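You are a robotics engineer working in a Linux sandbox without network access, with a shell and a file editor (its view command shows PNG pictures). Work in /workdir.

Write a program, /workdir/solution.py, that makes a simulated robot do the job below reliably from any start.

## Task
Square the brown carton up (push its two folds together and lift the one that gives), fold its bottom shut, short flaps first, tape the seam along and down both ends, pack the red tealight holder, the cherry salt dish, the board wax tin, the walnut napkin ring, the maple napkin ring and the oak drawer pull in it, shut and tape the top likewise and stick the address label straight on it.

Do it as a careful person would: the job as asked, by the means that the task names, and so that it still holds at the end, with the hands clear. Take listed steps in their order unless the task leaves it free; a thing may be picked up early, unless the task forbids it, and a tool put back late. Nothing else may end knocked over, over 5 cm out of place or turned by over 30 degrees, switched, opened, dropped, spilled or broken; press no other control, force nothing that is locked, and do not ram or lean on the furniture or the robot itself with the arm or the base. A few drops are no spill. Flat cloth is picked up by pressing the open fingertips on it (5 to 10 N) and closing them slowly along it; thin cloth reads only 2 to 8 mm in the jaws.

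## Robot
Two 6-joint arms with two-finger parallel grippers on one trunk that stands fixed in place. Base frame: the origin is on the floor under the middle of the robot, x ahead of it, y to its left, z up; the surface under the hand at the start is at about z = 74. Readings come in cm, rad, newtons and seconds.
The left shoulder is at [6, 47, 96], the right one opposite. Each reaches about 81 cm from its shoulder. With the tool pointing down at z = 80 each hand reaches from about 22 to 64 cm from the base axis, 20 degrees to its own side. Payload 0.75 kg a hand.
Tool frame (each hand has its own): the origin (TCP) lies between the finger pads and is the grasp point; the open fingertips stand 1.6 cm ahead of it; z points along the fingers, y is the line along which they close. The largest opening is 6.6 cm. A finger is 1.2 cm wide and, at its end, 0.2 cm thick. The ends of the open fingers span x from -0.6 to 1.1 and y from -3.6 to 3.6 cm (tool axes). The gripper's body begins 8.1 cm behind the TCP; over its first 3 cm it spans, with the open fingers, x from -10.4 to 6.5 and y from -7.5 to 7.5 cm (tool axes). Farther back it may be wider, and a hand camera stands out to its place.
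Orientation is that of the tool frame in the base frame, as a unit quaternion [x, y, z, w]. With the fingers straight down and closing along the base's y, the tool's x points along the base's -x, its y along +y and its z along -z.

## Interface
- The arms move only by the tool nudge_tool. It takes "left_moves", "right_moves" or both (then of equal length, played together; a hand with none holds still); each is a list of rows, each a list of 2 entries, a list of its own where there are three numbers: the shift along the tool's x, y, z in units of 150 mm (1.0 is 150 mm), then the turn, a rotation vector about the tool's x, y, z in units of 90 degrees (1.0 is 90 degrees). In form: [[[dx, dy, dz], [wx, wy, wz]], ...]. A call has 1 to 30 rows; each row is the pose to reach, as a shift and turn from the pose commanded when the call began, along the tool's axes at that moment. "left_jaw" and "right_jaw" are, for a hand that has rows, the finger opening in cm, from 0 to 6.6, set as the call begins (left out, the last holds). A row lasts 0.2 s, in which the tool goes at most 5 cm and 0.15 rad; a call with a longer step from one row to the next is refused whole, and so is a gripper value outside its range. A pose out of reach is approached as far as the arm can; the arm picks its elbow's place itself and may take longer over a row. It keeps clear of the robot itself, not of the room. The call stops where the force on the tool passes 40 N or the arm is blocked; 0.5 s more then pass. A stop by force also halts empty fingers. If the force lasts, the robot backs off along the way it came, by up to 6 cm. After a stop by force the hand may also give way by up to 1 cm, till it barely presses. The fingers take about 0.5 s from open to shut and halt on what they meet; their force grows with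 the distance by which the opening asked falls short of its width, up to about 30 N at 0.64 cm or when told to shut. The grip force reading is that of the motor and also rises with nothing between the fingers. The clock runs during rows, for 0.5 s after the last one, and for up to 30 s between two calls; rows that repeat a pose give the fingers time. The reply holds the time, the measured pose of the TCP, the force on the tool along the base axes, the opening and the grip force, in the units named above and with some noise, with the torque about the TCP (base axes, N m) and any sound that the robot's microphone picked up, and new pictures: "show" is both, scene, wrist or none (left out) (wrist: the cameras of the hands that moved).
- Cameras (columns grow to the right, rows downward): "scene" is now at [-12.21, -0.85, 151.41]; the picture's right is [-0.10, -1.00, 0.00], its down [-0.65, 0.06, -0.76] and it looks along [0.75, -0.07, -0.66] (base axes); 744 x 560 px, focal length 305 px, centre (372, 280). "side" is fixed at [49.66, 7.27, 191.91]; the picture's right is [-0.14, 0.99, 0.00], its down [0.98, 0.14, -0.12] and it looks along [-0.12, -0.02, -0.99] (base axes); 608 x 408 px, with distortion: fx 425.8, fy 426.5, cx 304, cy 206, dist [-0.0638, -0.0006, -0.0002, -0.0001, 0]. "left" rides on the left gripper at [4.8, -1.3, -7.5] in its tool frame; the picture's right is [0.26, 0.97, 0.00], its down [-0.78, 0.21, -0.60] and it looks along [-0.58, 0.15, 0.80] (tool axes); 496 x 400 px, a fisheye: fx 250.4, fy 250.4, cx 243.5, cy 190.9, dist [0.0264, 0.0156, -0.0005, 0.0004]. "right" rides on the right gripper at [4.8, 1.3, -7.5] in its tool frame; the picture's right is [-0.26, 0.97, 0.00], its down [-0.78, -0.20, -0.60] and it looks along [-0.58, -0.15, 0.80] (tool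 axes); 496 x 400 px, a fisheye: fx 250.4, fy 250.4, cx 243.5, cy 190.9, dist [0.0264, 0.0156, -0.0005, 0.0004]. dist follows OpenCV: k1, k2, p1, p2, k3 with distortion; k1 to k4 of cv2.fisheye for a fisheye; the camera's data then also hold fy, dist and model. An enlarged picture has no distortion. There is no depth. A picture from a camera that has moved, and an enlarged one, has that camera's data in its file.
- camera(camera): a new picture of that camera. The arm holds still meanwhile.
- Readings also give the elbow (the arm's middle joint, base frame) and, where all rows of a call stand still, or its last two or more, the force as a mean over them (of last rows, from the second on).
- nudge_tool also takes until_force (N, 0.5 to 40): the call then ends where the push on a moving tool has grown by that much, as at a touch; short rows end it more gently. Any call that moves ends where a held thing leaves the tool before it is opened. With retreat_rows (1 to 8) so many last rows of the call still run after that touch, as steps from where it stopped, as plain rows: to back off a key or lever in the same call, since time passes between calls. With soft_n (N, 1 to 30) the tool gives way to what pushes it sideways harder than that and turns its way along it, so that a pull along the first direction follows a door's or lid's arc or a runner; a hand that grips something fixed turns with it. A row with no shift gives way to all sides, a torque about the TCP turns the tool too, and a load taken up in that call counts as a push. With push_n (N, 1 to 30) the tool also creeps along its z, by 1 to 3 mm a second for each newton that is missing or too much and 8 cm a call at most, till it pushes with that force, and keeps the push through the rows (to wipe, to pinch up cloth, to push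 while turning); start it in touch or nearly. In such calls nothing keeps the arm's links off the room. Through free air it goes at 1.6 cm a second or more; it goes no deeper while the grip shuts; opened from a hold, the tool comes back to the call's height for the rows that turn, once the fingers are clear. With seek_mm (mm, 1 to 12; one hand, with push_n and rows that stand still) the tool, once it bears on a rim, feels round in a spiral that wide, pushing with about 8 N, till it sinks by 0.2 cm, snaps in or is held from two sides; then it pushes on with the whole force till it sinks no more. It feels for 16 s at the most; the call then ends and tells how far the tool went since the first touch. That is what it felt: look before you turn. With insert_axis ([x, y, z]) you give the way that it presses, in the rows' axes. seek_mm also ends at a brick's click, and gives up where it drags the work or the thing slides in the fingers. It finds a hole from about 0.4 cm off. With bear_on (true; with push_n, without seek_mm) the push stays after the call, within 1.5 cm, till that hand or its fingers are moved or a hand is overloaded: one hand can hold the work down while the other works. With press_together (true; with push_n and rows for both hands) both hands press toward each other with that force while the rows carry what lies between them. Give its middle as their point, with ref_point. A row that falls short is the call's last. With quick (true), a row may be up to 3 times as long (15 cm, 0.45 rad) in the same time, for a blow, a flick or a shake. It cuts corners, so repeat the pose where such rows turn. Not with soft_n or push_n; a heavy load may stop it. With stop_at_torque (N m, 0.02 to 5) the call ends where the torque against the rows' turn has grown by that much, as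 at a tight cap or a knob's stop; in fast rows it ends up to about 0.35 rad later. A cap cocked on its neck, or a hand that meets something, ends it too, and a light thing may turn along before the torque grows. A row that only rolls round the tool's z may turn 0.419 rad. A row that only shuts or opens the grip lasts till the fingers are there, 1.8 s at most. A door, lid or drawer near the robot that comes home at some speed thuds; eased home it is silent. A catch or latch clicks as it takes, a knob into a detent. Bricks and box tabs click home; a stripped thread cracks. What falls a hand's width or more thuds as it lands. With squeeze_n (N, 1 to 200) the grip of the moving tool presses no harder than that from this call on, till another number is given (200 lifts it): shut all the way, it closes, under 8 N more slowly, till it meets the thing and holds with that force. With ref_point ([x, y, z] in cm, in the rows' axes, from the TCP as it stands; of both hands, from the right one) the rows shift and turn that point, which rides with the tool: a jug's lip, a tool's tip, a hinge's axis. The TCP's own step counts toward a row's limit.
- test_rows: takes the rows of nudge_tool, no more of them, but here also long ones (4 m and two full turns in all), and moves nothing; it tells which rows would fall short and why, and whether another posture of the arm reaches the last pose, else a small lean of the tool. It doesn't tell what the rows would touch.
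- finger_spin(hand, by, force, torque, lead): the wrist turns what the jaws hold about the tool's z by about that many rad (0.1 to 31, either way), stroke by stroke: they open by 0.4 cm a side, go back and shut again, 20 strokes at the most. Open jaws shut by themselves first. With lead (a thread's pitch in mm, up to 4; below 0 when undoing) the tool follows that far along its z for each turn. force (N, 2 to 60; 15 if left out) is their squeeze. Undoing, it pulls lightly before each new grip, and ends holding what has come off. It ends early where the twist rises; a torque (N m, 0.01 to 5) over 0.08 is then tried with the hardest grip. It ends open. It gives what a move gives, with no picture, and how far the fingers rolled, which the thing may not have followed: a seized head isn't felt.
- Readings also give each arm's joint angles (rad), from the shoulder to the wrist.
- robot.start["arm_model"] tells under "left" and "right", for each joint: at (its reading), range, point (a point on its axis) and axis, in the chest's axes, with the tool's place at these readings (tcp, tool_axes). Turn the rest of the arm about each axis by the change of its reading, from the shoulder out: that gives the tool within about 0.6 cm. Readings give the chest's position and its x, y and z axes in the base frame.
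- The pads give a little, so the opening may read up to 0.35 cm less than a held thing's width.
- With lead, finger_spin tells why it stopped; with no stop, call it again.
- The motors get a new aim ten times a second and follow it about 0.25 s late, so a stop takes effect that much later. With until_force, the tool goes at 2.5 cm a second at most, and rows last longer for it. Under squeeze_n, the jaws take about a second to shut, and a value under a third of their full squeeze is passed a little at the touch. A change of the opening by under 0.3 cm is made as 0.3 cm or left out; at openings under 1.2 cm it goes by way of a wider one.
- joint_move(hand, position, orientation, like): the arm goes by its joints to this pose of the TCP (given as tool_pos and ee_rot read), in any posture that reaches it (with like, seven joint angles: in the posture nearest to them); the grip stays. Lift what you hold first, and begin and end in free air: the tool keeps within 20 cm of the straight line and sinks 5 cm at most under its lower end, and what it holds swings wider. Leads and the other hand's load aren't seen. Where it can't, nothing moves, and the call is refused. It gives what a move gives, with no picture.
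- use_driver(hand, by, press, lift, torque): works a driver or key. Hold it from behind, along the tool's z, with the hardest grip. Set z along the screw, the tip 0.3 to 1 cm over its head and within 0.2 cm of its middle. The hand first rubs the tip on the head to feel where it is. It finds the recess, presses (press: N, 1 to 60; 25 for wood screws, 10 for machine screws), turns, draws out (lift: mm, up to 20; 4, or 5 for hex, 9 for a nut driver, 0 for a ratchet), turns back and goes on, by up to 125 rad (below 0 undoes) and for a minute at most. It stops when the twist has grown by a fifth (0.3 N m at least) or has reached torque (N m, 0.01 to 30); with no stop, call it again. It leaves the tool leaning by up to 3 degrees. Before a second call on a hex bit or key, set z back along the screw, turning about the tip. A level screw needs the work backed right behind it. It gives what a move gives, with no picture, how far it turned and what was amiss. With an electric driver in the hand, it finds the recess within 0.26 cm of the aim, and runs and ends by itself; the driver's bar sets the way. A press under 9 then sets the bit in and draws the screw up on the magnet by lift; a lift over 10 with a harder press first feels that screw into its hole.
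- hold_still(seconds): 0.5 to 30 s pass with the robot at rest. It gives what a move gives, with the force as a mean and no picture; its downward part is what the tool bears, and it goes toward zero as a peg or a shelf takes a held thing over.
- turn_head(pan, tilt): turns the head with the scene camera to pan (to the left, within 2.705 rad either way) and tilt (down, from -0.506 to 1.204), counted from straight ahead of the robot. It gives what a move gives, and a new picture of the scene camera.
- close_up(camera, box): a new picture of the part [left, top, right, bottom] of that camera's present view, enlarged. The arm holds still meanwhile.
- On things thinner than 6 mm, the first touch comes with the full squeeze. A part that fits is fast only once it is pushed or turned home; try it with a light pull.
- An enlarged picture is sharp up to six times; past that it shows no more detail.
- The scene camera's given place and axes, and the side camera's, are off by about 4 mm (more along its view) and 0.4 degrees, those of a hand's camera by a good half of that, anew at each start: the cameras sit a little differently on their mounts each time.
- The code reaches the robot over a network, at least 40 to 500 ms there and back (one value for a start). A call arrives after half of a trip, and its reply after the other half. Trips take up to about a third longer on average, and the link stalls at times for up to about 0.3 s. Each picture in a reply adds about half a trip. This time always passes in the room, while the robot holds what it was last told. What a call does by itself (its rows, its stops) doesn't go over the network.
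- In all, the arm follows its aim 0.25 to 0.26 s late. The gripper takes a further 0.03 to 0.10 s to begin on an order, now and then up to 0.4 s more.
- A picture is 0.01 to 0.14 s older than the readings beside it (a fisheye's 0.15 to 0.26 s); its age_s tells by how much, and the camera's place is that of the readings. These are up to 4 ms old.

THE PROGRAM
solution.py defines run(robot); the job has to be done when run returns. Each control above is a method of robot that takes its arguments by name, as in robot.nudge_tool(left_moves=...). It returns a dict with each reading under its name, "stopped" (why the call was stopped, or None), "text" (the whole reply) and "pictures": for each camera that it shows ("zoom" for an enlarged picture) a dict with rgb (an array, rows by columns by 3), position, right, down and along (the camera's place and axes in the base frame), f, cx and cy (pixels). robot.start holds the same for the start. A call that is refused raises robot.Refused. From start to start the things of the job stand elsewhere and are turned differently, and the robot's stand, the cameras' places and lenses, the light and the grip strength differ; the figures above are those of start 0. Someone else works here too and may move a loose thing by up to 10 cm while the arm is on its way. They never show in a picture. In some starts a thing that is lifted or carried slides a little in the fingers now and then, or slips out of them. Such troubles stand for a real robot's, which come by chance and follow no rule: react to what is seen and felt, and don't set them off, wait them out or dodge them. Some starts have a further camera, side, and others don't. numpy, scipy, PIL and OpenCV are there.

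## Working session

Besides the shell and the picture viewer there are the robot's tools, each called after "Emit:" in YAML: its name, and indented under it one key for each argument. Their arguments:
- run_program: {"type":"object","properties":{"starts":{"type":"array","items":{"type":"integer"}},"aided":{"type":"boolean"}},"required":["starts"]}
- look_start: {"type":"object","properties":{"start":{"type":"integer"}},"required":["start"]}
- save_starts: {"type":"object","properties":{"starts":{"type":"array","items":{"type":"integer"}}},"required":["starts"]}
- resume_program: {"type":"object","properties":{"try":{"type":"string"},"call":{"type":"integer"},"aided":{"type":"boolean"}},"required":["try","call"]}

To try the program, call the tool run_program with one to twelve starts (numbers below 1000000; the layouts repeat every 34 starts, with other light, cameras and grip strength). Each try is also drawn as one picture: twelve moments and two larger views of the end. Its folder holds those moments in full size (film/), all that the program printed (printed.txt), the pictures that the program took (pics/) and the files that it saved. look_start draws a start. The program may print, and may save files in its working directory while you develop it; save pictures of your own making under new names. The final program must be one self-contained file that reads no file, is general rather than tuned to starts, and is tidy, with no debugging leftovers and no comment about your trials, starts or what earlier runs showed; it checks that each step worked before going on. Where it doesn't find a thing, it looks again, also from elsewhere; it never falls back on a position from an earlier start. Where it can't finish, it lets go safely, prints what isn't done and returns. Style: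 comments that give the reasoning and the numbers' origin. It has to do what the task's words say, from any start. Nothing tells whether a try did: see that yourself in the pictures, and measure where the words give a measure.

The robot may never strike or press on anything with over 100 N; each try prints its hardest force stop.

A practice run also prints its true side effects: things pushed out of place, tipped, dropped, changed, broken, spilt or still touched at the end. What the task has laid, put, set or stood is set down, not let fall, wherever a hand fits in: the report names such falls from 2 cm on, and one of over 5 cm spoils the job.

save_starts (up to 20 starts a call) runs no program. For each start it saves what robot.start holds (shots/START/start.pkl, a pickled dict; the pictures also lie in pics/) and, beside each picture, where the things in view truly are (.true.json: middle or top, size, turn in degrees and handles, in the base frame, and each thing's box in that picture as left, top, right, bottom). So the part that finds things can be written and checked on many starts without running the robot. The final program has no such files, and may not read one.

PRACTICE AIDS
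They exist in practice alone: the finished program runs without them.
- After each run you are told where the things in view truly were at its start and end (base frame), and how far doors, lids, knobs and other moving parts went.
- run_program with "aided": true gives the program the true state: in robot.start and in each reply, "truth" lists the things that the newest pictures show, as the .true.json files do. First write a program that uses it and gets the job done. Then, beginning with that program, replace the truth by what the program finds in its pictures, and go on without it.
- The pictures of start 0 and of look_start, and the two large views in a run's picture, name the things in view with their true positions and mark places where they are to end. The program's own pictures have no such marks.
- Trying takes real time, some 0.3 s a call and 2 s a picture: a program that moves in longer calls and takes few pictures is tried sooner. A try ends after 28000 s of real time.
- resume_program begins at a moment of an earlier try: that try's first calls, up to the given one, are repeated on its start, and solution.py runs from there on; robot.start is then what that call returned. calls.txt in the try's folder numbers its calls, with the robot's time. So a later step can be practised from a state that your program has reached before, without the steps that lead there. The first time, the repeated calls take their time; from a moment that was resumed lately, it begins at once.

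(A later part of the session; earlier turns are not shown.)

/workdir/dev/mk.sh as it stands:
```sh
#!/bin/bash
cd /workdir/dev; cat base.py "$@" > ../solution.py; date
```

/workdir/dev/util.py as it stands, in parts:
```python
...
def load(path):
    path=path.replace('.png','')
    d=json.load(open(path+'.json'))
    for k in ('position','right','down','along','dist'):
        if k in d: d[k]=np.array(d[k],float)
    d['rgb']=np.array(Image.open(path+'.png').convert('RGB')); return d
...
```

View /tmp/m.png

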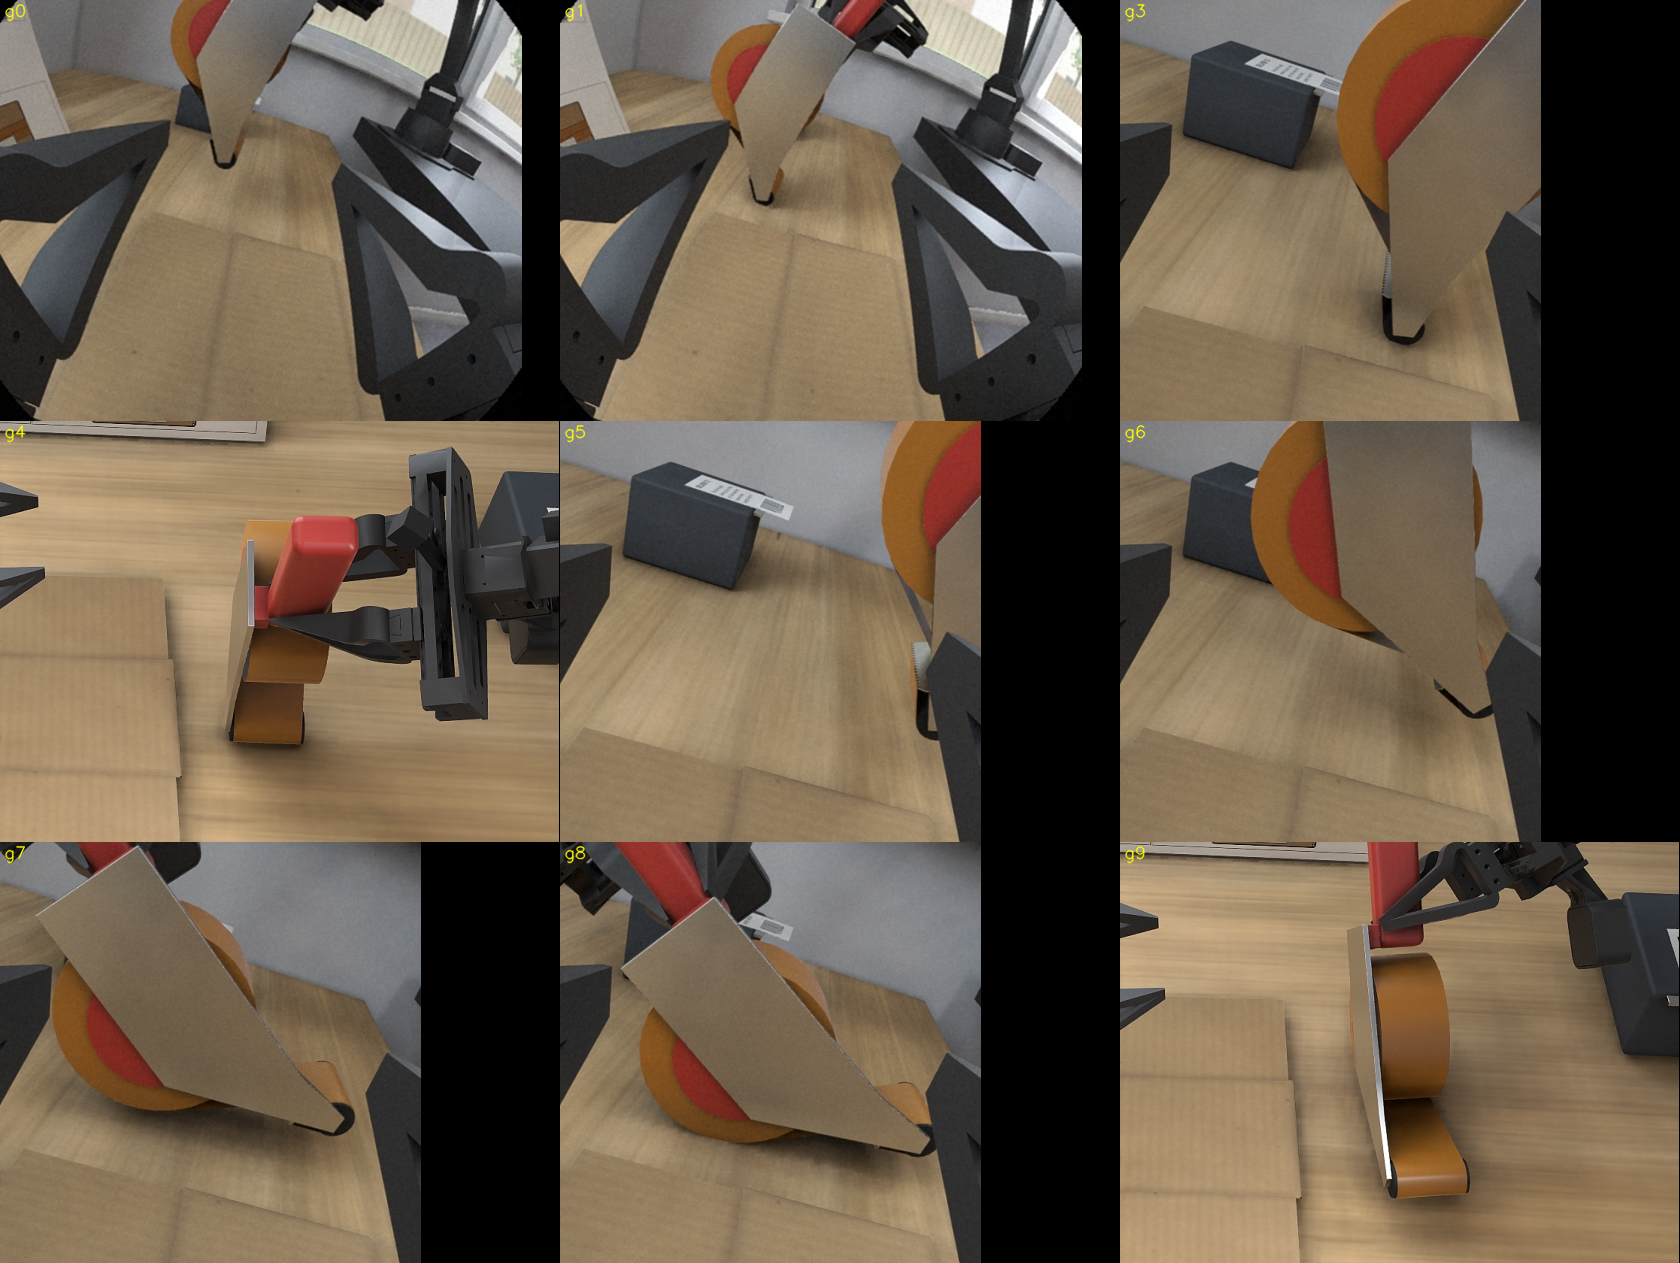

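```bash
cd /workdir; echo ------; cat dev/base.py
```

```text
------
import numpy as np, json, time, pickle, re
import cv2
from scipy.spatial.transform import Rotation as Rot
from PIL import Image
np.set_printoptions(precision=2, suppress=True, linewidth=200)
rad=np.radians; deg=np.degrees
X,Y,Z=np.eye(3)
def unit(v):
    v=np.asarray(v,float); return v/np.linalg.norm(v)
def rot(axis,ang): return Rot.from_rotvec(unit(axis)*ang).as_matrix()
def rotvec(R): return Rot.from_matrix(R).as_rotvec()
def frame(z,y):
    z=unit(z); y=unit(np.asarray(y,float)-z*np.dot(y,z)); return np.column_stack([np.cross(y,z),y,z])
def frame_zx(z,x):
    z=unit(z); x=unit(np.asarray(x,float)-z*np.dot(x,z)); return np.column_stack([x,np.cross(z,x),z])
def V(*a): return np.array(a,float)
DOWN=frame(-Z,Y)
SIDE={'left':1.0,'right':-1.0}
LO=V(-3.054,-1.815,0.035,-3.054,-1.8326,-3.054); HI=V(3.054,1.2217,3.107,3.054,2.199,3.054)
UP,FORE,HAND,BEND=30.59,30.0,20.0,0.1974
def fk(hand,q):
    s=SIDE[hand]
    R1=rot(Z,-s*q[0]); sh=V(6,47*s,96)
    el=sh+R1@rot(Y,q[1]+BEND)@Z*UP
    R3=R1@rot(Y,q[1]+q[2]); wr=el+R3@Z*FORE
    R=R3@rot(Z,-s*q[3])@rot(Y,q[4])@rot(Z,-s*q[5])
    return wr+R@Z*HAND,R,el,wr
def ik(hand,p,R):
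    s=SIDE[hand]; w=p-R[:,2]*HAND-V(6,47*s,96)
    d=np.linalg.norm(w); c=(d*d-UP*UP-FORE*FORE)/(2*UP*FORE)
    if abs(c)>1: return []
    e=np.arccos(c); a=np.arctan2(np.hypot(w[0],w[1]),w[2])-np.arctan2(FORE*np.sin(e),UP+FORE*np.cos(e))
    q1=-s*np.arctan2(w[1],w[0]); q2=a-BEND; q3=e+BEND
    M=(rot(Z,-s*q1)@rot(Y,q2+q3)).T@R
    out=[]
    for sg in (1,-1):
        q5=sg*np.arccos(np.clip(M[2,2],-1,1))
        q4=np.arctan2(sg*M[1,2],sg*M[0,2]); q6=np.arctan2(sg*M[2,1],-sg*M[2,0])
        q=V(q1,q2,q3,-s*q4,q5,-s*q6)
        if np.all(q>=LO) and np.all(q<=HI): out.append(q)
    return out
def q6(q7): return np.delete(np.asarray(q7,float),2)
def q7(q): return [float(v) for v in np.insert(q,2,0.0)]

def log(*a):
    with open('log.txt','a') as f: print(*a,file=f)
class Bot:
    def __init__(s,robot):
        s.rb=robot; s.r=robot.start; s.cmd={}; s.n=0; s.truth={}; s.seen={}
        for h in SIDE: s.cmd[h]=s.pose(h)
        s.take(s.r,False)
    def take(s,r,count=True):
        if count: s.n+=1
        if 'left_tool_pos' in r: s.r=r
        if r.get('truth'): s.truth={t['name']:t for t in r['truth']}; s.seen.update(s.truth)
        return r
    def pose(s,h): return np.array(s.r[h+'_tool_pos'],float),Rot.from_quat(s.r[h+'_ee_rot']).as_matrix()
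    def force(s,h): return np.array(s.r[h+'_force'],float)
    def q(s,h): return q6(s.r[h+'_joint angles'])
    def jmove(s,h,p,R,like=None):
        if like is None:
            qs=ik(h,p,R)
            if not qs: log('  UNREACHABLE jmove',h,p); raise SystemExit
            like=min(qs,key=lambda a:np.abs(a-s.q(h)).sum())
        kw={'like':q7(like)}
        r=s.take(s.rb.joint_move(hand=h,position=[float(v) for v in p],orientation=[float(v) for v in Rot.from_matrix(R).as_quat()],**kw))
        s.cmd[h]=(np.array(p,float),R) if not r['stopped'] else s.pose(h)
        if r['stopped']: log('  jmove stopped',r['stopped'])
        return r
    def move(s,left=None,right=None,step=4.0,turn=0.14,hold=0,**kw):
        ways={h:([w] if isinstance(w,tuple) else list(w)) for h,w in (('left',left),('right',right)) if w is not None}
        n=max(len(w) for w in ways.values())
        rows={h:[] for h in ways}; last={h:s.cmd[h] for h in ways}
        for i in range(n):
            tg={h:w[min(i,len(w)-1)] for h,w in ways.items()}
            tg={h:(np.asarray(t[0],float),last[h][1] if t[1] is None else t[1]) for h,t in tg.items()}
            k=1
            for h in ways:
                k=max(k,int(np.ceil(np.linalg.norm(tg[h][0]-last[h][0])/step-1e-6)),int(np.ceil(np.linalg.norm(rotvec(last[h][1].T@tg[h][1]))/turn-1e-6)))
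            for h in ways:
                p0,R0=last[h]; p1,R1=tg[h]; w=rotvec(R0.T@R1)
                rows[h]+=[(p0+(p1-p0)*j/k,R0@Rot.from_rotvec(w*j/k).as_matrix()) for j in range(1,k+1)]
                last[h]=tg[h]
        for h in ways:
            q=s.q(h)
            for i,(p,R) in enumerate(rows[h]):
                qs=ik(h,p,R)
                if not qs: log(f'  UNREACHABLE {h} row {i} of {len(rows[h])}',p); raise SystemExit
                q2=min(qs,key=lambda a:np.abs(a-q).sum())
                if np.abs(q2-q).max()>0.9: log(f'  JUMP {h} row {i} of {len(rows[h])}',q,q2); raise SystemExit
                q=q2
        for h in ways: rows[h]+=[rows[h][-1]]*hold
        N=len(next(iter(rows.values())))
        for a in range(0,N,30):
            args=dict(kw)
            for h in ways:
                p0,R0=s.cmd[h]
                args[h+'_moves']=[[(R0.T@(p-p0)/15).tolist(),(rotvec(R0.T@R)/(np.pi/2)).tolist()] for p,R in rows[h][a:a+30]]
            r=s.take(s.rb.nudge_tool(**args))
            for h in ways: s.cmd[h]=s.pose(h) if r['stopped'] else rows[h][a:a+30][-1]
            ex=[l for l in r['text'].split('\n') if not re.match(r'(time|left_|right_|chest|head|truth)',l)]
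            if ex and not r['stopped']: log('  text:',' / '.join(ex)[:300])
            if r['stopped']:
                log('  stopped:',r['stopped'].replace('stopped in ','').replace('the force on the tool ','').replace('changed by as much as was asked','TOUCH').split(';')[0][:150]); break
        return r
    def rel(s,h,d,**kw):
        return s.move(**{h:(s.cmd[h][0]+np.asarray(d,float),None)},**kw)
    def jaw(s,h,w,n=3,**kw):
        return s.move(**{h:s.cmd[h],h+'_jaw':w},hold=n-1,**kw)
    def shot(s,name,cam='scene',box=None):
        r=s.take(s.rb.camera(camera=cam) if box is None else s.rb.close_up(camera=cam,box=[int(b) for b in box]))
        pic=r['pictures'][cam if box is None else 'zoom']
        if name: Image.fromarray(pic['rgb']).save(f'{name}.png')
        return pic
    def st(s,tag='',hands='lr',tr=None):
        with open('rec.pkl','ab') as fh: pickle.dump(dict(n=s.n,tag=tag,cmd=dict(s.cmd),truth=s.truth,r={k:v for k,v in s.r.items() if k not in('pictures','text','truth','arm_model')}),fh)
        o=f'[{s.n}] {tag}'; f=lambda v,n=1:','.join(f'{x:.{n}f}' for x in v)
        for h in SIDE:
            if h[0] in hands:
                p,R=s.pose(h); o+=f' | {h[0]} p={f(p)} e={f(p-s.cmd[h][0])} F={f(s.force(h),0)} w={s.r[h+"_gripper_width"]}'
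        log(o+(' | '+s.trs(tr) if tr else ''))
    def tr(s): log('    T:',s.trs('all'))
    def trs(s,keys):
        o=[]
        for n,t in s.truth.items():
            if n=='brown carton': o.insert(0,f'C {t["centre"]} yaw {t["yaw"]:.0f} tilt {t["tilt"]}')
            elif 'now' in t: o.append(''.join(w[0] for w in n[13:].replace(" flap","").replace("bottom","B").replace("top","T").split())+f'={t["now"]:.0f}')
        return ' '.join(sorted(x for x in o if keys=='all' or x[0]=='C' or x[:2] in keys.split()))
def project(pic,P):
    d=np.asarray(P,float)-pic['position']
    x,y,z=d@pic['right'],d@pic['down'],d@pic['along']
    m=pic.get('model')
    if m=='fisheye':
        r=np.hypot(x,y)+1e-12; t=np.arctan2(r,z); k=pic['dist']; t2=t*t
        td=t*(1+t2*(k[0]+t2*(k[1]+t2*(k[2]+t2*k[3])))); u,v=x*td/r,y*td/r
    else:
        u,v=x/z,y/z
        if m=='radial':
            k1,k2,p1,p2,k3=pic['dist']; r2=u*u+v*v; g=1+r2*(k1+r2*(k2+r2*k3))
            u,v=u*g+2*p1*u*v+p2*(r2+2*u*u),v*g+p1*(r2+2*v*v)+2*p2*u*v
    return np.stack([pic['cx']+pic['f']*u,pic['cy']+pic.get('fy',pic['f'])*v],-1)
def ray(pic,uv):
    uv=np.asarray(uv,float); u=(uv[...,0]-pic['cx'])/pic['f']; v=(uv[...,1]-pic['cy'])/pic.get('fy',pic['f'])
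    m=pic.get('model'); w=np.ones_like(u)
    if m=='fisheye':
        td=np.hypot(u,v)+1e-12; t=td.copy(); k=pic['dist']
        for _ in range(8):
            t2=t*t; t=td/(1+t2*(k[0]+t2*(k[1]+t2*(k[2]+t2*k[3]))))
        u,v,w=u*np.sin(t)/td,v*np.sin(t)/td,np.cos(t)
    elif m=='radial':
        k1,k2=pic['dist'][:2]; a,b=u,v
        for _ in range(8):
            r2=a*a+b*b; g=1+r2*(k1+r2*k2); a,b=u/g,v/g
        u,v=a,b
    d=u[...,None]*pic['right']+v[...,None]*pic['down']+w[...,None]*pic['along']
    return d/np.linalg.norm(d,axis=-1,keepdims=True)
def at_height(pic,uv,z):
    d=ray(pic,uv); return pic['position']+d*((z-pic['position'][2])/d[...,2])[...,None]
def boxat(pic,P,half):
    c=project(pic,P); k=pic['f']*half/np.dot(np.asarray(P)-pic['position'],pic['along']); H,W=pic['rgb'].shape[:2]
    return [max(0,c[0]-k),max(0,c[1]-k*H/W),min(W,c[0]+k),min(H,c[1]+k*H/W)]

def tip(p,R,y=0.0,x=0.0): return (np.asarray(p,float)-R@V(x,y,1.6),R)
CAM_AT={'left':V(4.8,-1.3,-7.5),'right':V(4.8,1.3,-7.5)}
def settle(b,h,p,R=None,n=3,tol=0.08,axes=V(1,1,1)):
    for i in range(n):
        e=(p-b.pose(h)[0])*axes
        if np.abs(e).max()<tol: break
        b.move(**{h:(b.cmd[h][0]+e,R)},hold=1)
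def flat(b):
    c=b.seen['brown carton']; a=rad(c['yaw']); u=V(np.cos(a),np.sin(a),0); v=np.cross(Z,u)
    c0=V(*c['centre']); c0[2]=74; A=c0-11*u
    return A,A+22*u,A+38*u,u,v
```

```bash
cd /workdir; cat dev/e2.py; echo ------; cat dev/e3.py; echo -----; cat dev/util.py; cat mk.sh dev/L
```

```text
def square(b):
    lw=lambda: b.seen['brown carton left wall']['now']
    for hc in (0.2,0.0,0.35,0.1):
        A,B,C,u,v=flat(b)
        def RLf(t): return frame_zx(-Z*np.cos(t)+u*np.sin(t),-u)
        def RRf(t): return frame_zx(-Z*np.cos(t)-u*np.sin(t),u)
        RL=RLf(rad(31)); RR=RRf(rad(38))
        b.move(left=[tip(A-2*u+6*Z,RL),tip(A-2*u+2*Z,RL)],right=[tip(C+2*u+6*Z,RR),tip(C+2*u+2*Z,RR)],left_jaw=0,right_jaw=0); b.st()
        z0={}
        for h in SIDE:
            b.rel(h,-4*Z,until_force=8); b.st('down',h[0]); z0[h]=b.pose(h)[0][2]
        pl=tip(A-2*u,RL)[0]; pr=tip(C+2*u,RR)[0]; pl[2]=z0['left']+0.05; pr[2]=z0['right']+hc
        b.move(left=(pl,None),right=(pr,None))
        b.move(left=(pl+2.4*u,None),right=(pr-2.4*u,None),step=0.5); b.st('touch',tr='lw')
        cl=b.pose('left')[0]+RL@V(-0.5,0,1.6); cr=b.pose('right')[0]+RR@V(-0.5,0,1.6)
        dl=3.3*u-0.1*Z-1.2*v; dr=-3.9*u+0.7*Z-2.0*v
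        b.move(left=tip(cl+dl,RL,x=-0.5),right=tip(cr+dr,RR,x=-0.5),step=0.5); b.st('  sq',tr='lw')
        dr=dr+2.3*Z-0.6*u
        b.move(right=tip(cr+dr+2.0*Z,RR,x=-0.5),step=0.5); b.st('  up',tr='lw')
        if lw()>4: break
        b.move(left=(pl+1*u+0.3*Z,None),right=(pr-1*u+0.5*Z,None),step=1)
    Bh=cr-16*u-0.56*Z
    def arc(th): return Bh+16*(u*np.cos(rad(th))+Z*np.sin(rad(th)))
    for ths in [(10,15,20,30),(40,50,60,68)]:
        L=[];Rr=[]
        for th in ths:
            s=np.interp(th,[7,20,40,70],[1,0.7,0.55,0.4]); sh=np.interp(th,[30,68],[0,12])*u
            L.append(tip(cl+dl*s+sh+np.interp(th,[20,30],[0,0.2])*Z,RL,x=-0.5))
            Rr.append(tip(arc(th)+sh+dr*s*V(1,1,0)+Z*dr[2]*s*np.interp(th,[20,70],[1,0.3]),RRf(rad(np.interp(th,[30,70],[38,20]))),x=-0.5))
        b.move(left=L,right=Rr,step=1); b.st(f'  arc {th}',tr='lw')
    Bh=Bh+12*u
    off=b.cmd['right'][0]+b.cmd['right'][1]@V(-0.5,0,1.6)-arc(th)
    b.move(right=tip(arc(72)+off*V(1,1,0),RRf(rad(15)),x=-0.5),step=1,hold=1); b.st('  push',tr='lw')
    b.move(left=[(b.cmd['left'][0]-4*u+1*Z,None),(b.cmd['left'][0]-24*u+14*Z,DOWN)],step=2); b.st('  left away',tr='lw')
    b.shot('a0','scene',b.box)
    for ths in [(80,90),(100,110),(120,130),(140,150)]:
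        b.move(right=[tip(arc(th)+off*V(1,1,0)*0.6-np.interp(th,[80,120],[0.2,0.8])*Z,RRf(rad(np.interp(th,[90,130],[15,30]))),x=-0.5) for th in ths],step=1); b.st(f'  arc {ths[-1]}',tr='lw')
    b.shot('a1','scene',b.box)
    for ths in [(140,130,120,110),(100,90),(80,70)]:
        b.move(right=[tip(arc(th)+2.5*Z,RRf(rad(np.interp(th,[90,130],[15,30]))),x=-0.5) for th in ths],step=1); b.st(f'  back {ths[-1]}',tr='lw')
    return u,v
def run(robot):
    b=Bot(robot)
    A,B,C,u,v=flat(b)
    b.box=boxat(robot.start['pictures']['scene'],B+8*Z+6*u,32)
    square(b)
    b.rel('right',3*u+5*Z,step=0.5); b.st('rel',tr='lw')
    b.take(b.rb.hold_still(seconds=20)); b.st('rel',tr='lw')
    b.shot('s','scene',b.box)
------
def look(b,h,P,d,dist,name,half,x=None):
    # hand camera at dist from P along -d
    d=unit(d)
    al=V(-0.58,0.15*SIDE[h],0.80)
    best=None
    for a in np.arange(0,360,10):
        R=frame(d,rot(d,rad(a))@unit(np.cross(d,V(0.3,0.2,1.1))))@frame(al,Y).T
        p=P-d*dist-R@CAM_AT[h]
        for q in ik(h,p,R):
            pts=np.array([p+R@V(*c) for c in [(0,3.5,1.6),(0,-3.5,1.6),(-11.5,0,-8.3),(-11.5,0,-12.5),(0,7.6,-8),(0,-7.6,-8),(6.3,0,-8),(0,0,-20)]])
            if pts[:,2].min()<83: continue
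            c=np.abs(q-b.q(h)).sum()
            if best is None or c<best[0]: best=(c,p,R,q)
    if best is None: log('no look',name); return
    b.jmove(h,best[1],best[2],best[3])
    pic=b.shot(None,h); 
    b.shot(name,h,boxat(pic,P,half))
def gun(b): 
    g=b.seen['red tape gun']; return f"gun {g['centre']} yaw {g['yaw']} tilt {g['tilt']} h {g.get('handles')}"
def run(robot):
    b=Bot(robot)
    H=V(33.6,-28.7,76.9)+2.6*X
    be=rad(37); Rg=frame(V(np.sin(be),0,-np.cos(be)),Y)
    Gm=np.column_stack([X,-Y,-Z])   # a,d,w
    P=H-0.7*Z+0.5*X
    b.move(right=[(P+14*Z,Rg)],right_jaw=5); b.shot(None); b.st(gun(b),'r')
    b.move(right=[(P-0.4*Z,Rg)],step=2,until_force=10); b.st(gun(b),'r')
    b.jaw('right',0,n=6); b.st(gun(b),'r')
    p0,R0=b.pose('right')
    rol=V(43+14.0,-27-5.1,76.9)
    T=R0.T@(rol-p0); Gt=R0.T@Gm
    def gp(c,p):
        p=rad(p); a=V(np.cos(p),0,-np.sin(p)); d=V(-np.sin(p),0,-np.cos(p)); R=np.column_stack([a,d,np.cross(a,d)])@Gt.T
        return (c-R@T,R)
    b.rel('right',15*Z,step=1.5,hold=3); b.st(gun(b),'r'); log(b.r['right_moment'])
    b.jmove('right',*gp(V(47,-16,90),70),like=V(0.5,0.08,1.99,1.25,0.58,0.89)); b.st(gun(b),'r')
    b.move(right=gp(V(47,-16,78),70),step=2); b.st(gun(b),'r')
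    b.jmove('left',V(40,1,85),frame_zx(V(0.0,-1,0.0),Z))
    b.shot('g0','left'); sc=b.shot(None); box=boxat(sc,V(42,-16,80),20)
    b.rel('right',-8*Z,until_force=9); b.st('touch '+gun(b),'r')
    c=b.pose('right')[0]+b.pose('right')[1]@T; log('roller',c)
    b.move(right=gp(c-0.4*Z,70)); b.st('press '+gun(b),'r')
    pic=b.shot('g1','left'); lb=boxat(pic,V(40,-16,78),11)
    b.move(right=gp(c-0.6*Z-11*X,70),step=1); b.st('pull '+gun(b),'r')
    b.shot('g3','left',lb); b.shot('g4','scene',box)
    b.move(right=gp(c+4*Z-14*X,70),step=1); b.st('lift '+gun(b),'r')
    b.shot('g5','left',lb)
    b.move(right=gp(c+4*Z-14*X,110),step=1,turn=0.07); b.st('110 '+gun(b),'r')
    b.shot('g6','left',lb)
    b.move(right=gp(c+4*Z-14*X,135),step=1,turn=0.07); b.st('135 '+gun(b),'r')
    b.shot('g7','left',lb)
    b.move(right=gp(c+2*Z-17*X,140),step=1,turn=0.07); b.st('140 '+gun(b),'r')
    b.shot('g8','left',lb); b.shot('g9','scene',box)
    log(list(b.seen))
-----
import sys,glob,json,os
sys.path.insert(0,'/workdir/dev')
from base import *
def load(path):
    path=path.replace('.png','')
    d=json.load(open(path+'.json'))
    for k in ('position','right','down','along','dist'):
        if k in d: d[k]=np.array(d[k],float)
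    d['rgb']=np.array(Image.open(path+'.png').convert('RGB')); return d
def montage(files,out='/tmp/m.png',cols=3,w=520):
    ims=[]
    for f in files:
        im=cv2.imread(f) if isinstance(f,str) else np.ascontiguousarray(f[...,::-1])
        h=int(w*0.753); k=min(w/im.shape[1],h/im.shape[0]); im=cv2.resize(im,None,fx=k,fy=k,interpolation=cv2.INTER_AREA if k<1 else cv2.INTER_CUBIC)
        c=np.zeros((h,w,3),np.uint8); c[:im.shape[0],:im.shape[1]]=im[:h,:w]
        if isinstance(f,str): cv2.putText(c,os.path.basename(f)[:-4],(4,16),0,0.55,(0,255,255),1,cv2.LINE_AA)
        ims.append(c)
    while len(ims)%cols: ims.append(ims[0]*0)
    cv2.imwrite(out,np.vstack([np.hstack(ims[i:i+cols]) for i in range(0,len(ims),cols)]))
def lastrun(): return sorted(glob.glob('/workdir/runs/*'),key=lambda p:int(os.path.basename(p).split('_')[0]))[-1]
if __name__=='__main__':
    a=sys.argv[1:]; cols=int(a[0]); w=int(a[1]); fs=[]
    for p in a[2:]: fs+=sorted(glob.glob(p if p.startswith('/') or p.startswith('runs') else lastrun()+'/'+p))
    montage(fs,cols=cols,w=w); print(len(fs))
def rect(pic,o,a,b,ra,rb,s=36,grid=2,gamma=0.6):
    A,B=np.meshgrid(np.arange(ra[0],ra[1],1/s),np.arange(rb[0],rb[1],1/s))
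    uv=project(pic,o+A[...,None]*a+B[...,None]*b).astype(np.float32)
    im=cv2.remap(pic['rgb'],uv[...,0],uv[...,1],cv2.INTER_CUBIC)
    im=np.clip(255*(im/255.)**gamma,0,255).astype(np.uint8)
    if grid:
        for v in range(ra[0],ra[1],grid):
            x=int((v-ra[0])*s); cv2.line(im,(x,0),(x,9999),(0,0,255),1); cv2.putText(im,str(v),(x+2,12),0,0.45,(200,0,0),1)
        for v in range(rb[0],rb[1],grid):
            y=int((v-rb[0])*s); cv2.line(im,(0,y),(9999,y),(0,0,255),1); cv2.putText(im,str(v),(2,y+12),0,0.45,(200,0,0),1)
    return im

def recs(run=None):
    out=[]
    with open((run or lastrun())+'/rec.pkl','rb') as f:
        while True:
            try: out.append(pickle.load(f))
            except EOFError: return out
def jac(h,q):
    p,R=fk(h,q)[:2]; J=np.zeros((6,6))
    for i in range(6):
        d=np.zeros(6); d[i]=1e-5; p2,R2=fk(h,q+d)[:2]; J[:3,i]=(p2-p)/1e-5; J[3:,i]=rotvec(R2@R.T)/1e-5
    return J
#!/bin/bash
cd /workdir; d=$(ls -d runs/* | sort -t/ -k2 -n | tail -1); echo $d; date; cat $d/log.txt | cut -c1-${1:-260}; tail -n 12 $d/printed.txt | cut -c1-300cat: mk.sh: No such file or directory
```

View /workdir/start0/pics/000_scene.png

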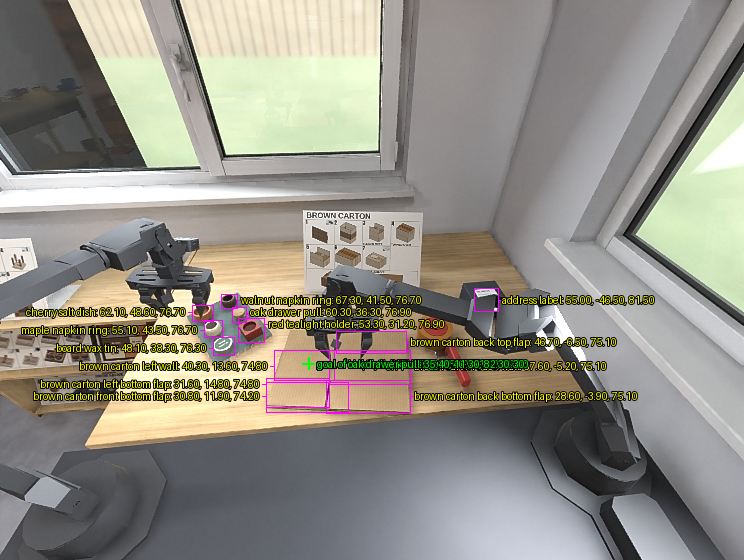

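```bash
cd /workdir; ls; ls dev; cat dev/mk.sh; ls runs; ls runs/024_start27; cat runs/024_start27/log.txt | cut -c1-220 | grep -v "joints allow"; python3 -c "
import json
d=json.load(open('shots/27/pics/'+[f for f in __import__('os').listdir('shots/27/pics') if f.endswith('scene.true.json')][0]))
for t in d['things']: print(t)
"
```

```text
dev
pics
runs
shots
solution.py
start0
L
base.py
e1.py
e2.py
e3.py
mk.sh
util.py
#!/bin/bash
cd /workdir/dev; cat base.py "$@" > ../solution.py; date
003_start0
004_start0
005_start0
006_start0
007_start0
008_start1
009_start1
010_start0
011_start0
012_start27
013_start27
014_start27
015_start27
016_start27
017_start27
018_start27
019_start27
020_start27
021_start27
022_start27
023_start27
024_start27
calls.txt
film
film.png
g0.png
g1.png
g3.png
g4.png
g5.png
g6.png
g7.png
g8.png
g9.png
log.txt
pics
printed.txt
rec.pkl
solution.py
[2] gun [43.0, -27.0, 76.9] yaw 0.0 tilt 0 h [[33.6, -28.7, 76.9]] | r p=36.6,-28.5,90.1 e=-0.1,0.2,-0.1 F=2,2,-0 w=5.0
[3] gun [42.9, -27.0, 76.9] yaw 0.0 tilt 0 h [[33.6, -28.7, 76.9]] | r p=36.4,-28.5,76.0 e=-0.3,0.2,0.2 F=-2,-2,6 w=5.0
[4] gun [42.9, -28.0, 77.0] yaw -2.0 tilt 1 h [[33.5, -29.4, 76.8]] | r p=36.4,-28.3,76.0 e=-0.3,0.4,0.2 F=-2,-2,5 w=2.18
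[5] gun [41.5, -29.1, 89.4] yaw -2.0 tilt 6 h [[32.1, -30.4, 90.3]] | r p=36.1,-29.0,89.8 e=-0.6,-0.3,-1.0 F=0,0,-7 w=2.18
[0.04, 0.27, 0.09]
[6] gun [46.4, -15.6, 104.8] yaw -26.0 tilt 82 h [[42.2, -14.5, 113.3]] | r p=43.4,-15.1,108.3 e=-0.1,-0.0,-2.4 F=-1,-0,-5 w=2.17
[7] gun [46.7, -15.4, 94.9] yaw -17.0 tilt 85 h [[42.2, -14.5, 103.3]] | r p=43.3,-15.2,97.9 e=-0.2,-0.1,-0.8 F=1,0,-2 w=2.17
  stopped: row 2 (right hand): TOUCH
[11] touch gun [47.4, -14.8, 90.3] yaw -10.0 tilt 87 h [[42.5, -14.3, 98.4]] | r p=43.6,-14.9,92.8 e=0.0,0.0,0.0 F=0,1,3 w=2.17
roller [ 47.36 -15.58  72.2 ]
[12] press gun [47.4, -14.8, 90.3] yaw -12.0 tilt 86 h [[42.7, -14.2, 98.5]] | r p=43.8,-14.8,92.9 e=-0.1,-0.2,0.4 F=-3,-2,5 w=2.17
[14] pull gun [37.2, -14.5, 90.3] yaw -11.0 tilt 86 h [[32.3, -13.8, 98.4]] | r p=33.3,-14.6,92.7 e=0.4,0.1,0.5 F=4,2,2 w=2.17
[17] lift gun [33.4, -14.7, 93.5] yaw -18.0 tilt 85 h [[28.9, -13.8, 101.8]] | r p=30.0,-14.6,96.3 e=0.1,-0.0,-0.5 F=3,2,-5 w=2.17
[19] 110 gun [44.1, -15.4, 90.2] yaw -162.0 tilt 85 h [[45.9, -14.4, 99.5]] | r p=43.6,-14.9,93.9 e=-0.4,-0.3,-0.4 F=-4,-1,-3 w=2.17
[21] 135 gun [49.0, -15.9, 84.3] yaw -168.0 tilt 86 h [[54.4, -14.6, 92.0]] | r p=50.3,-14.9,87.5 e=-0.3,-0.2,-0.6 F=-6,-2,-4 w=2.17
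[23] 140 gun [47.5, -15.8, 82.6] yaw -171.0 tilt 88 h [[53.5, -14.8, 89.9]] | r p=49.1,-14.9,85.5 e=0.5,-0.3,0.9 F=3,-1,5 w=2.17
['brown carton', 'red tealight holder', 'brown carton inside', 'cherry salt dish', 'board wax tin', 'walnut napkin ring', 'maple napkin ring', 'oak drawer pull', 'address label', 'brown carton back bottom flap', 'brown c
{'name': 'brown carton', 'centre': [37.0, 18.4, 74.2], 'size': [22.0, 10.1, 0.4], 'yaw': -89.0, 'tilt': 0, 'foot_top_z': [74.0, 74.3]}
{'name': 'red tealight holder', 'centre': [51.9, 47.2, 76.9], 'size': [5.2, 5.2, 3.4], 'yaw': -100.0, 'tilt': 0, 'foot_top_z': [75.2, 78.6], 'box': [236, 257, 260, 277]}
{'name': 'brown carton inside', 'top': [32.6, 18.3, 82.3], 'size': [20.8, 14.8], 'yaw': -89.0}
{'name': 'cherry salt dish', 'centre': [33.2, 41.6, 76.7], 'size': [5.6, 5.6, 3.0], 'yaw': -100.0, 'tilt': 0, 'foot_top_z': [75.2, 78.2], 'box': [235, 303, 257, 323]}
{'name': 'board wax tin', 'centre': [50.4, 38.6, 76.3], 'size': [5.5, 5.5, 2.3], 'yaw': -100.0, 'tilt': 0, 'foot_top_z': [75.2, 77.5], 'box': [264, 264, 281, 280]}
{'name': 'walnut napkin ring', 'centre': [34.8, 50.3, 76.7], 'size': [4.7, 4.7, 3.0], 'yaw': -100.0, 'tilt': 0, 'foot_top_z': [75.2, 78.2], 'box': [211, 299, 230, 316]}
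{'name': 'maple napkin ring', 'centre': [41.8, 40.1, 76.7], 'size': [4.7, 4.7, 3.0], 'yaw': -100.0, 'tilt': 0, 'foot_top_z': [75.2, 78.2], 'box': [252, 283, 269, 300]}
{'name': 'oak drawer pull', 'centre': [43.4, 48.7, 76.9], 'size': [4.2, 4.2, 3.5], 'yaw': -100.0, 'tilt': 0, 'foot_top_z': [75.2, 78.7], 'box': [227, 279, 242, 293]}
{'name': 'address label', 'centre': [49.7, -41.0, 81.5], 'size': [7.0, 10.0, 0.0], 'yaw': -90.0, 'tilt': 0, 'foot_top_z': [81.4, 81.6]}
{'name': 'brown carton back bottom flap', 'centre': [28.3, 2.2, 75.1], 'handles': [[25.1, -1.4, 75.1]], 'moves': 'turns', 'axis': [0.02, -1.0, 0.0], 'pivot': [32.3, 2.3, 75.1], 'now': 0.0, 'shut_open': [90.0, 0.0], 'box': [337, 325, 414, 352]}
{'name': 'brown carton back wall', 'centre': [37.4, 2.4, 75.1], 'moves': 'turns', 'axis': [-1.0, -0.02, 0.0], 'pivot': [37.7, -8.6, 74.9], 'now': 178.0, 'shut_open': [90.0, 0.0], 'box': [339, 297, 414, 328]}
{'name': 'brown carton back top flap', 'centre': [46.5, 2.6, 75.1], 'handles': [[49.8, 2.7, 75.1]], 'moves': 'turns', 'axis': [-0.02, 1.0, 0.0], 'pivot': [42.5, 2.6, 75.1], 'now': 0.0, 'shut_open': [90.0, 0.0], 'box': [344, 278, 411, 299]}
{'name': 'brown carton front bottom flap', 'centre': [27.9, 18.2, 74.2], 'handles': [[24.6, 21.7, 74.2]], 'moves': 'turns', 'axis': [-0.02, 1.0, 0.0], 'pivot': [32.0, 18.3, 74.2], 'now': 0.0, 'shut_open': [90.0, 0.0], 'box': [282, 326, 357, 352]}
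{'name': 'brown carton left bottom flap', 'centre': [28.2, 21.2, 74.8], 'handles': [[25.1, 18.6, 74.9]], 'moves': 'turns', 'axis': [0.02, -1.0, 0.03], 'pivot': [32.3, 21.3, 74.8], 'now': 0.0, 'shut_open': [90.0, 0.0], 'box': [282, 323, 339, 348]}
{'name': 'brown carton left wall', 'centre': [37.0, 21.4, 74.8], 'moves': 'turns', 'axis': [-1.0, -0.02, 0.0], 'pivot': [37.2, 13.4, 74.9], 'now': 2.0, 'shut_open': [90.0, 0.0], 'box': [287, 298, 343, 323]}
{'name': 'brown carton front top flap', 'centre': [46.2, 18.6, 74.2], 'handles': [[49.4, 18.7, 74.2]], 'moves': 'turns', 'axis': [0.02, -1.0, 0.0], 'pivot': [42.1, 18.5, 74.2], 'now': 0.0, 'shut_open': [90.0, 0.0], 'box': [300, 278, 346, 298]}
```

```bash
cd /workdir; python3 dev/util.py 2 700 g1.png g3.png g5.png g7.png; ls pics | head
```

```text
4
```

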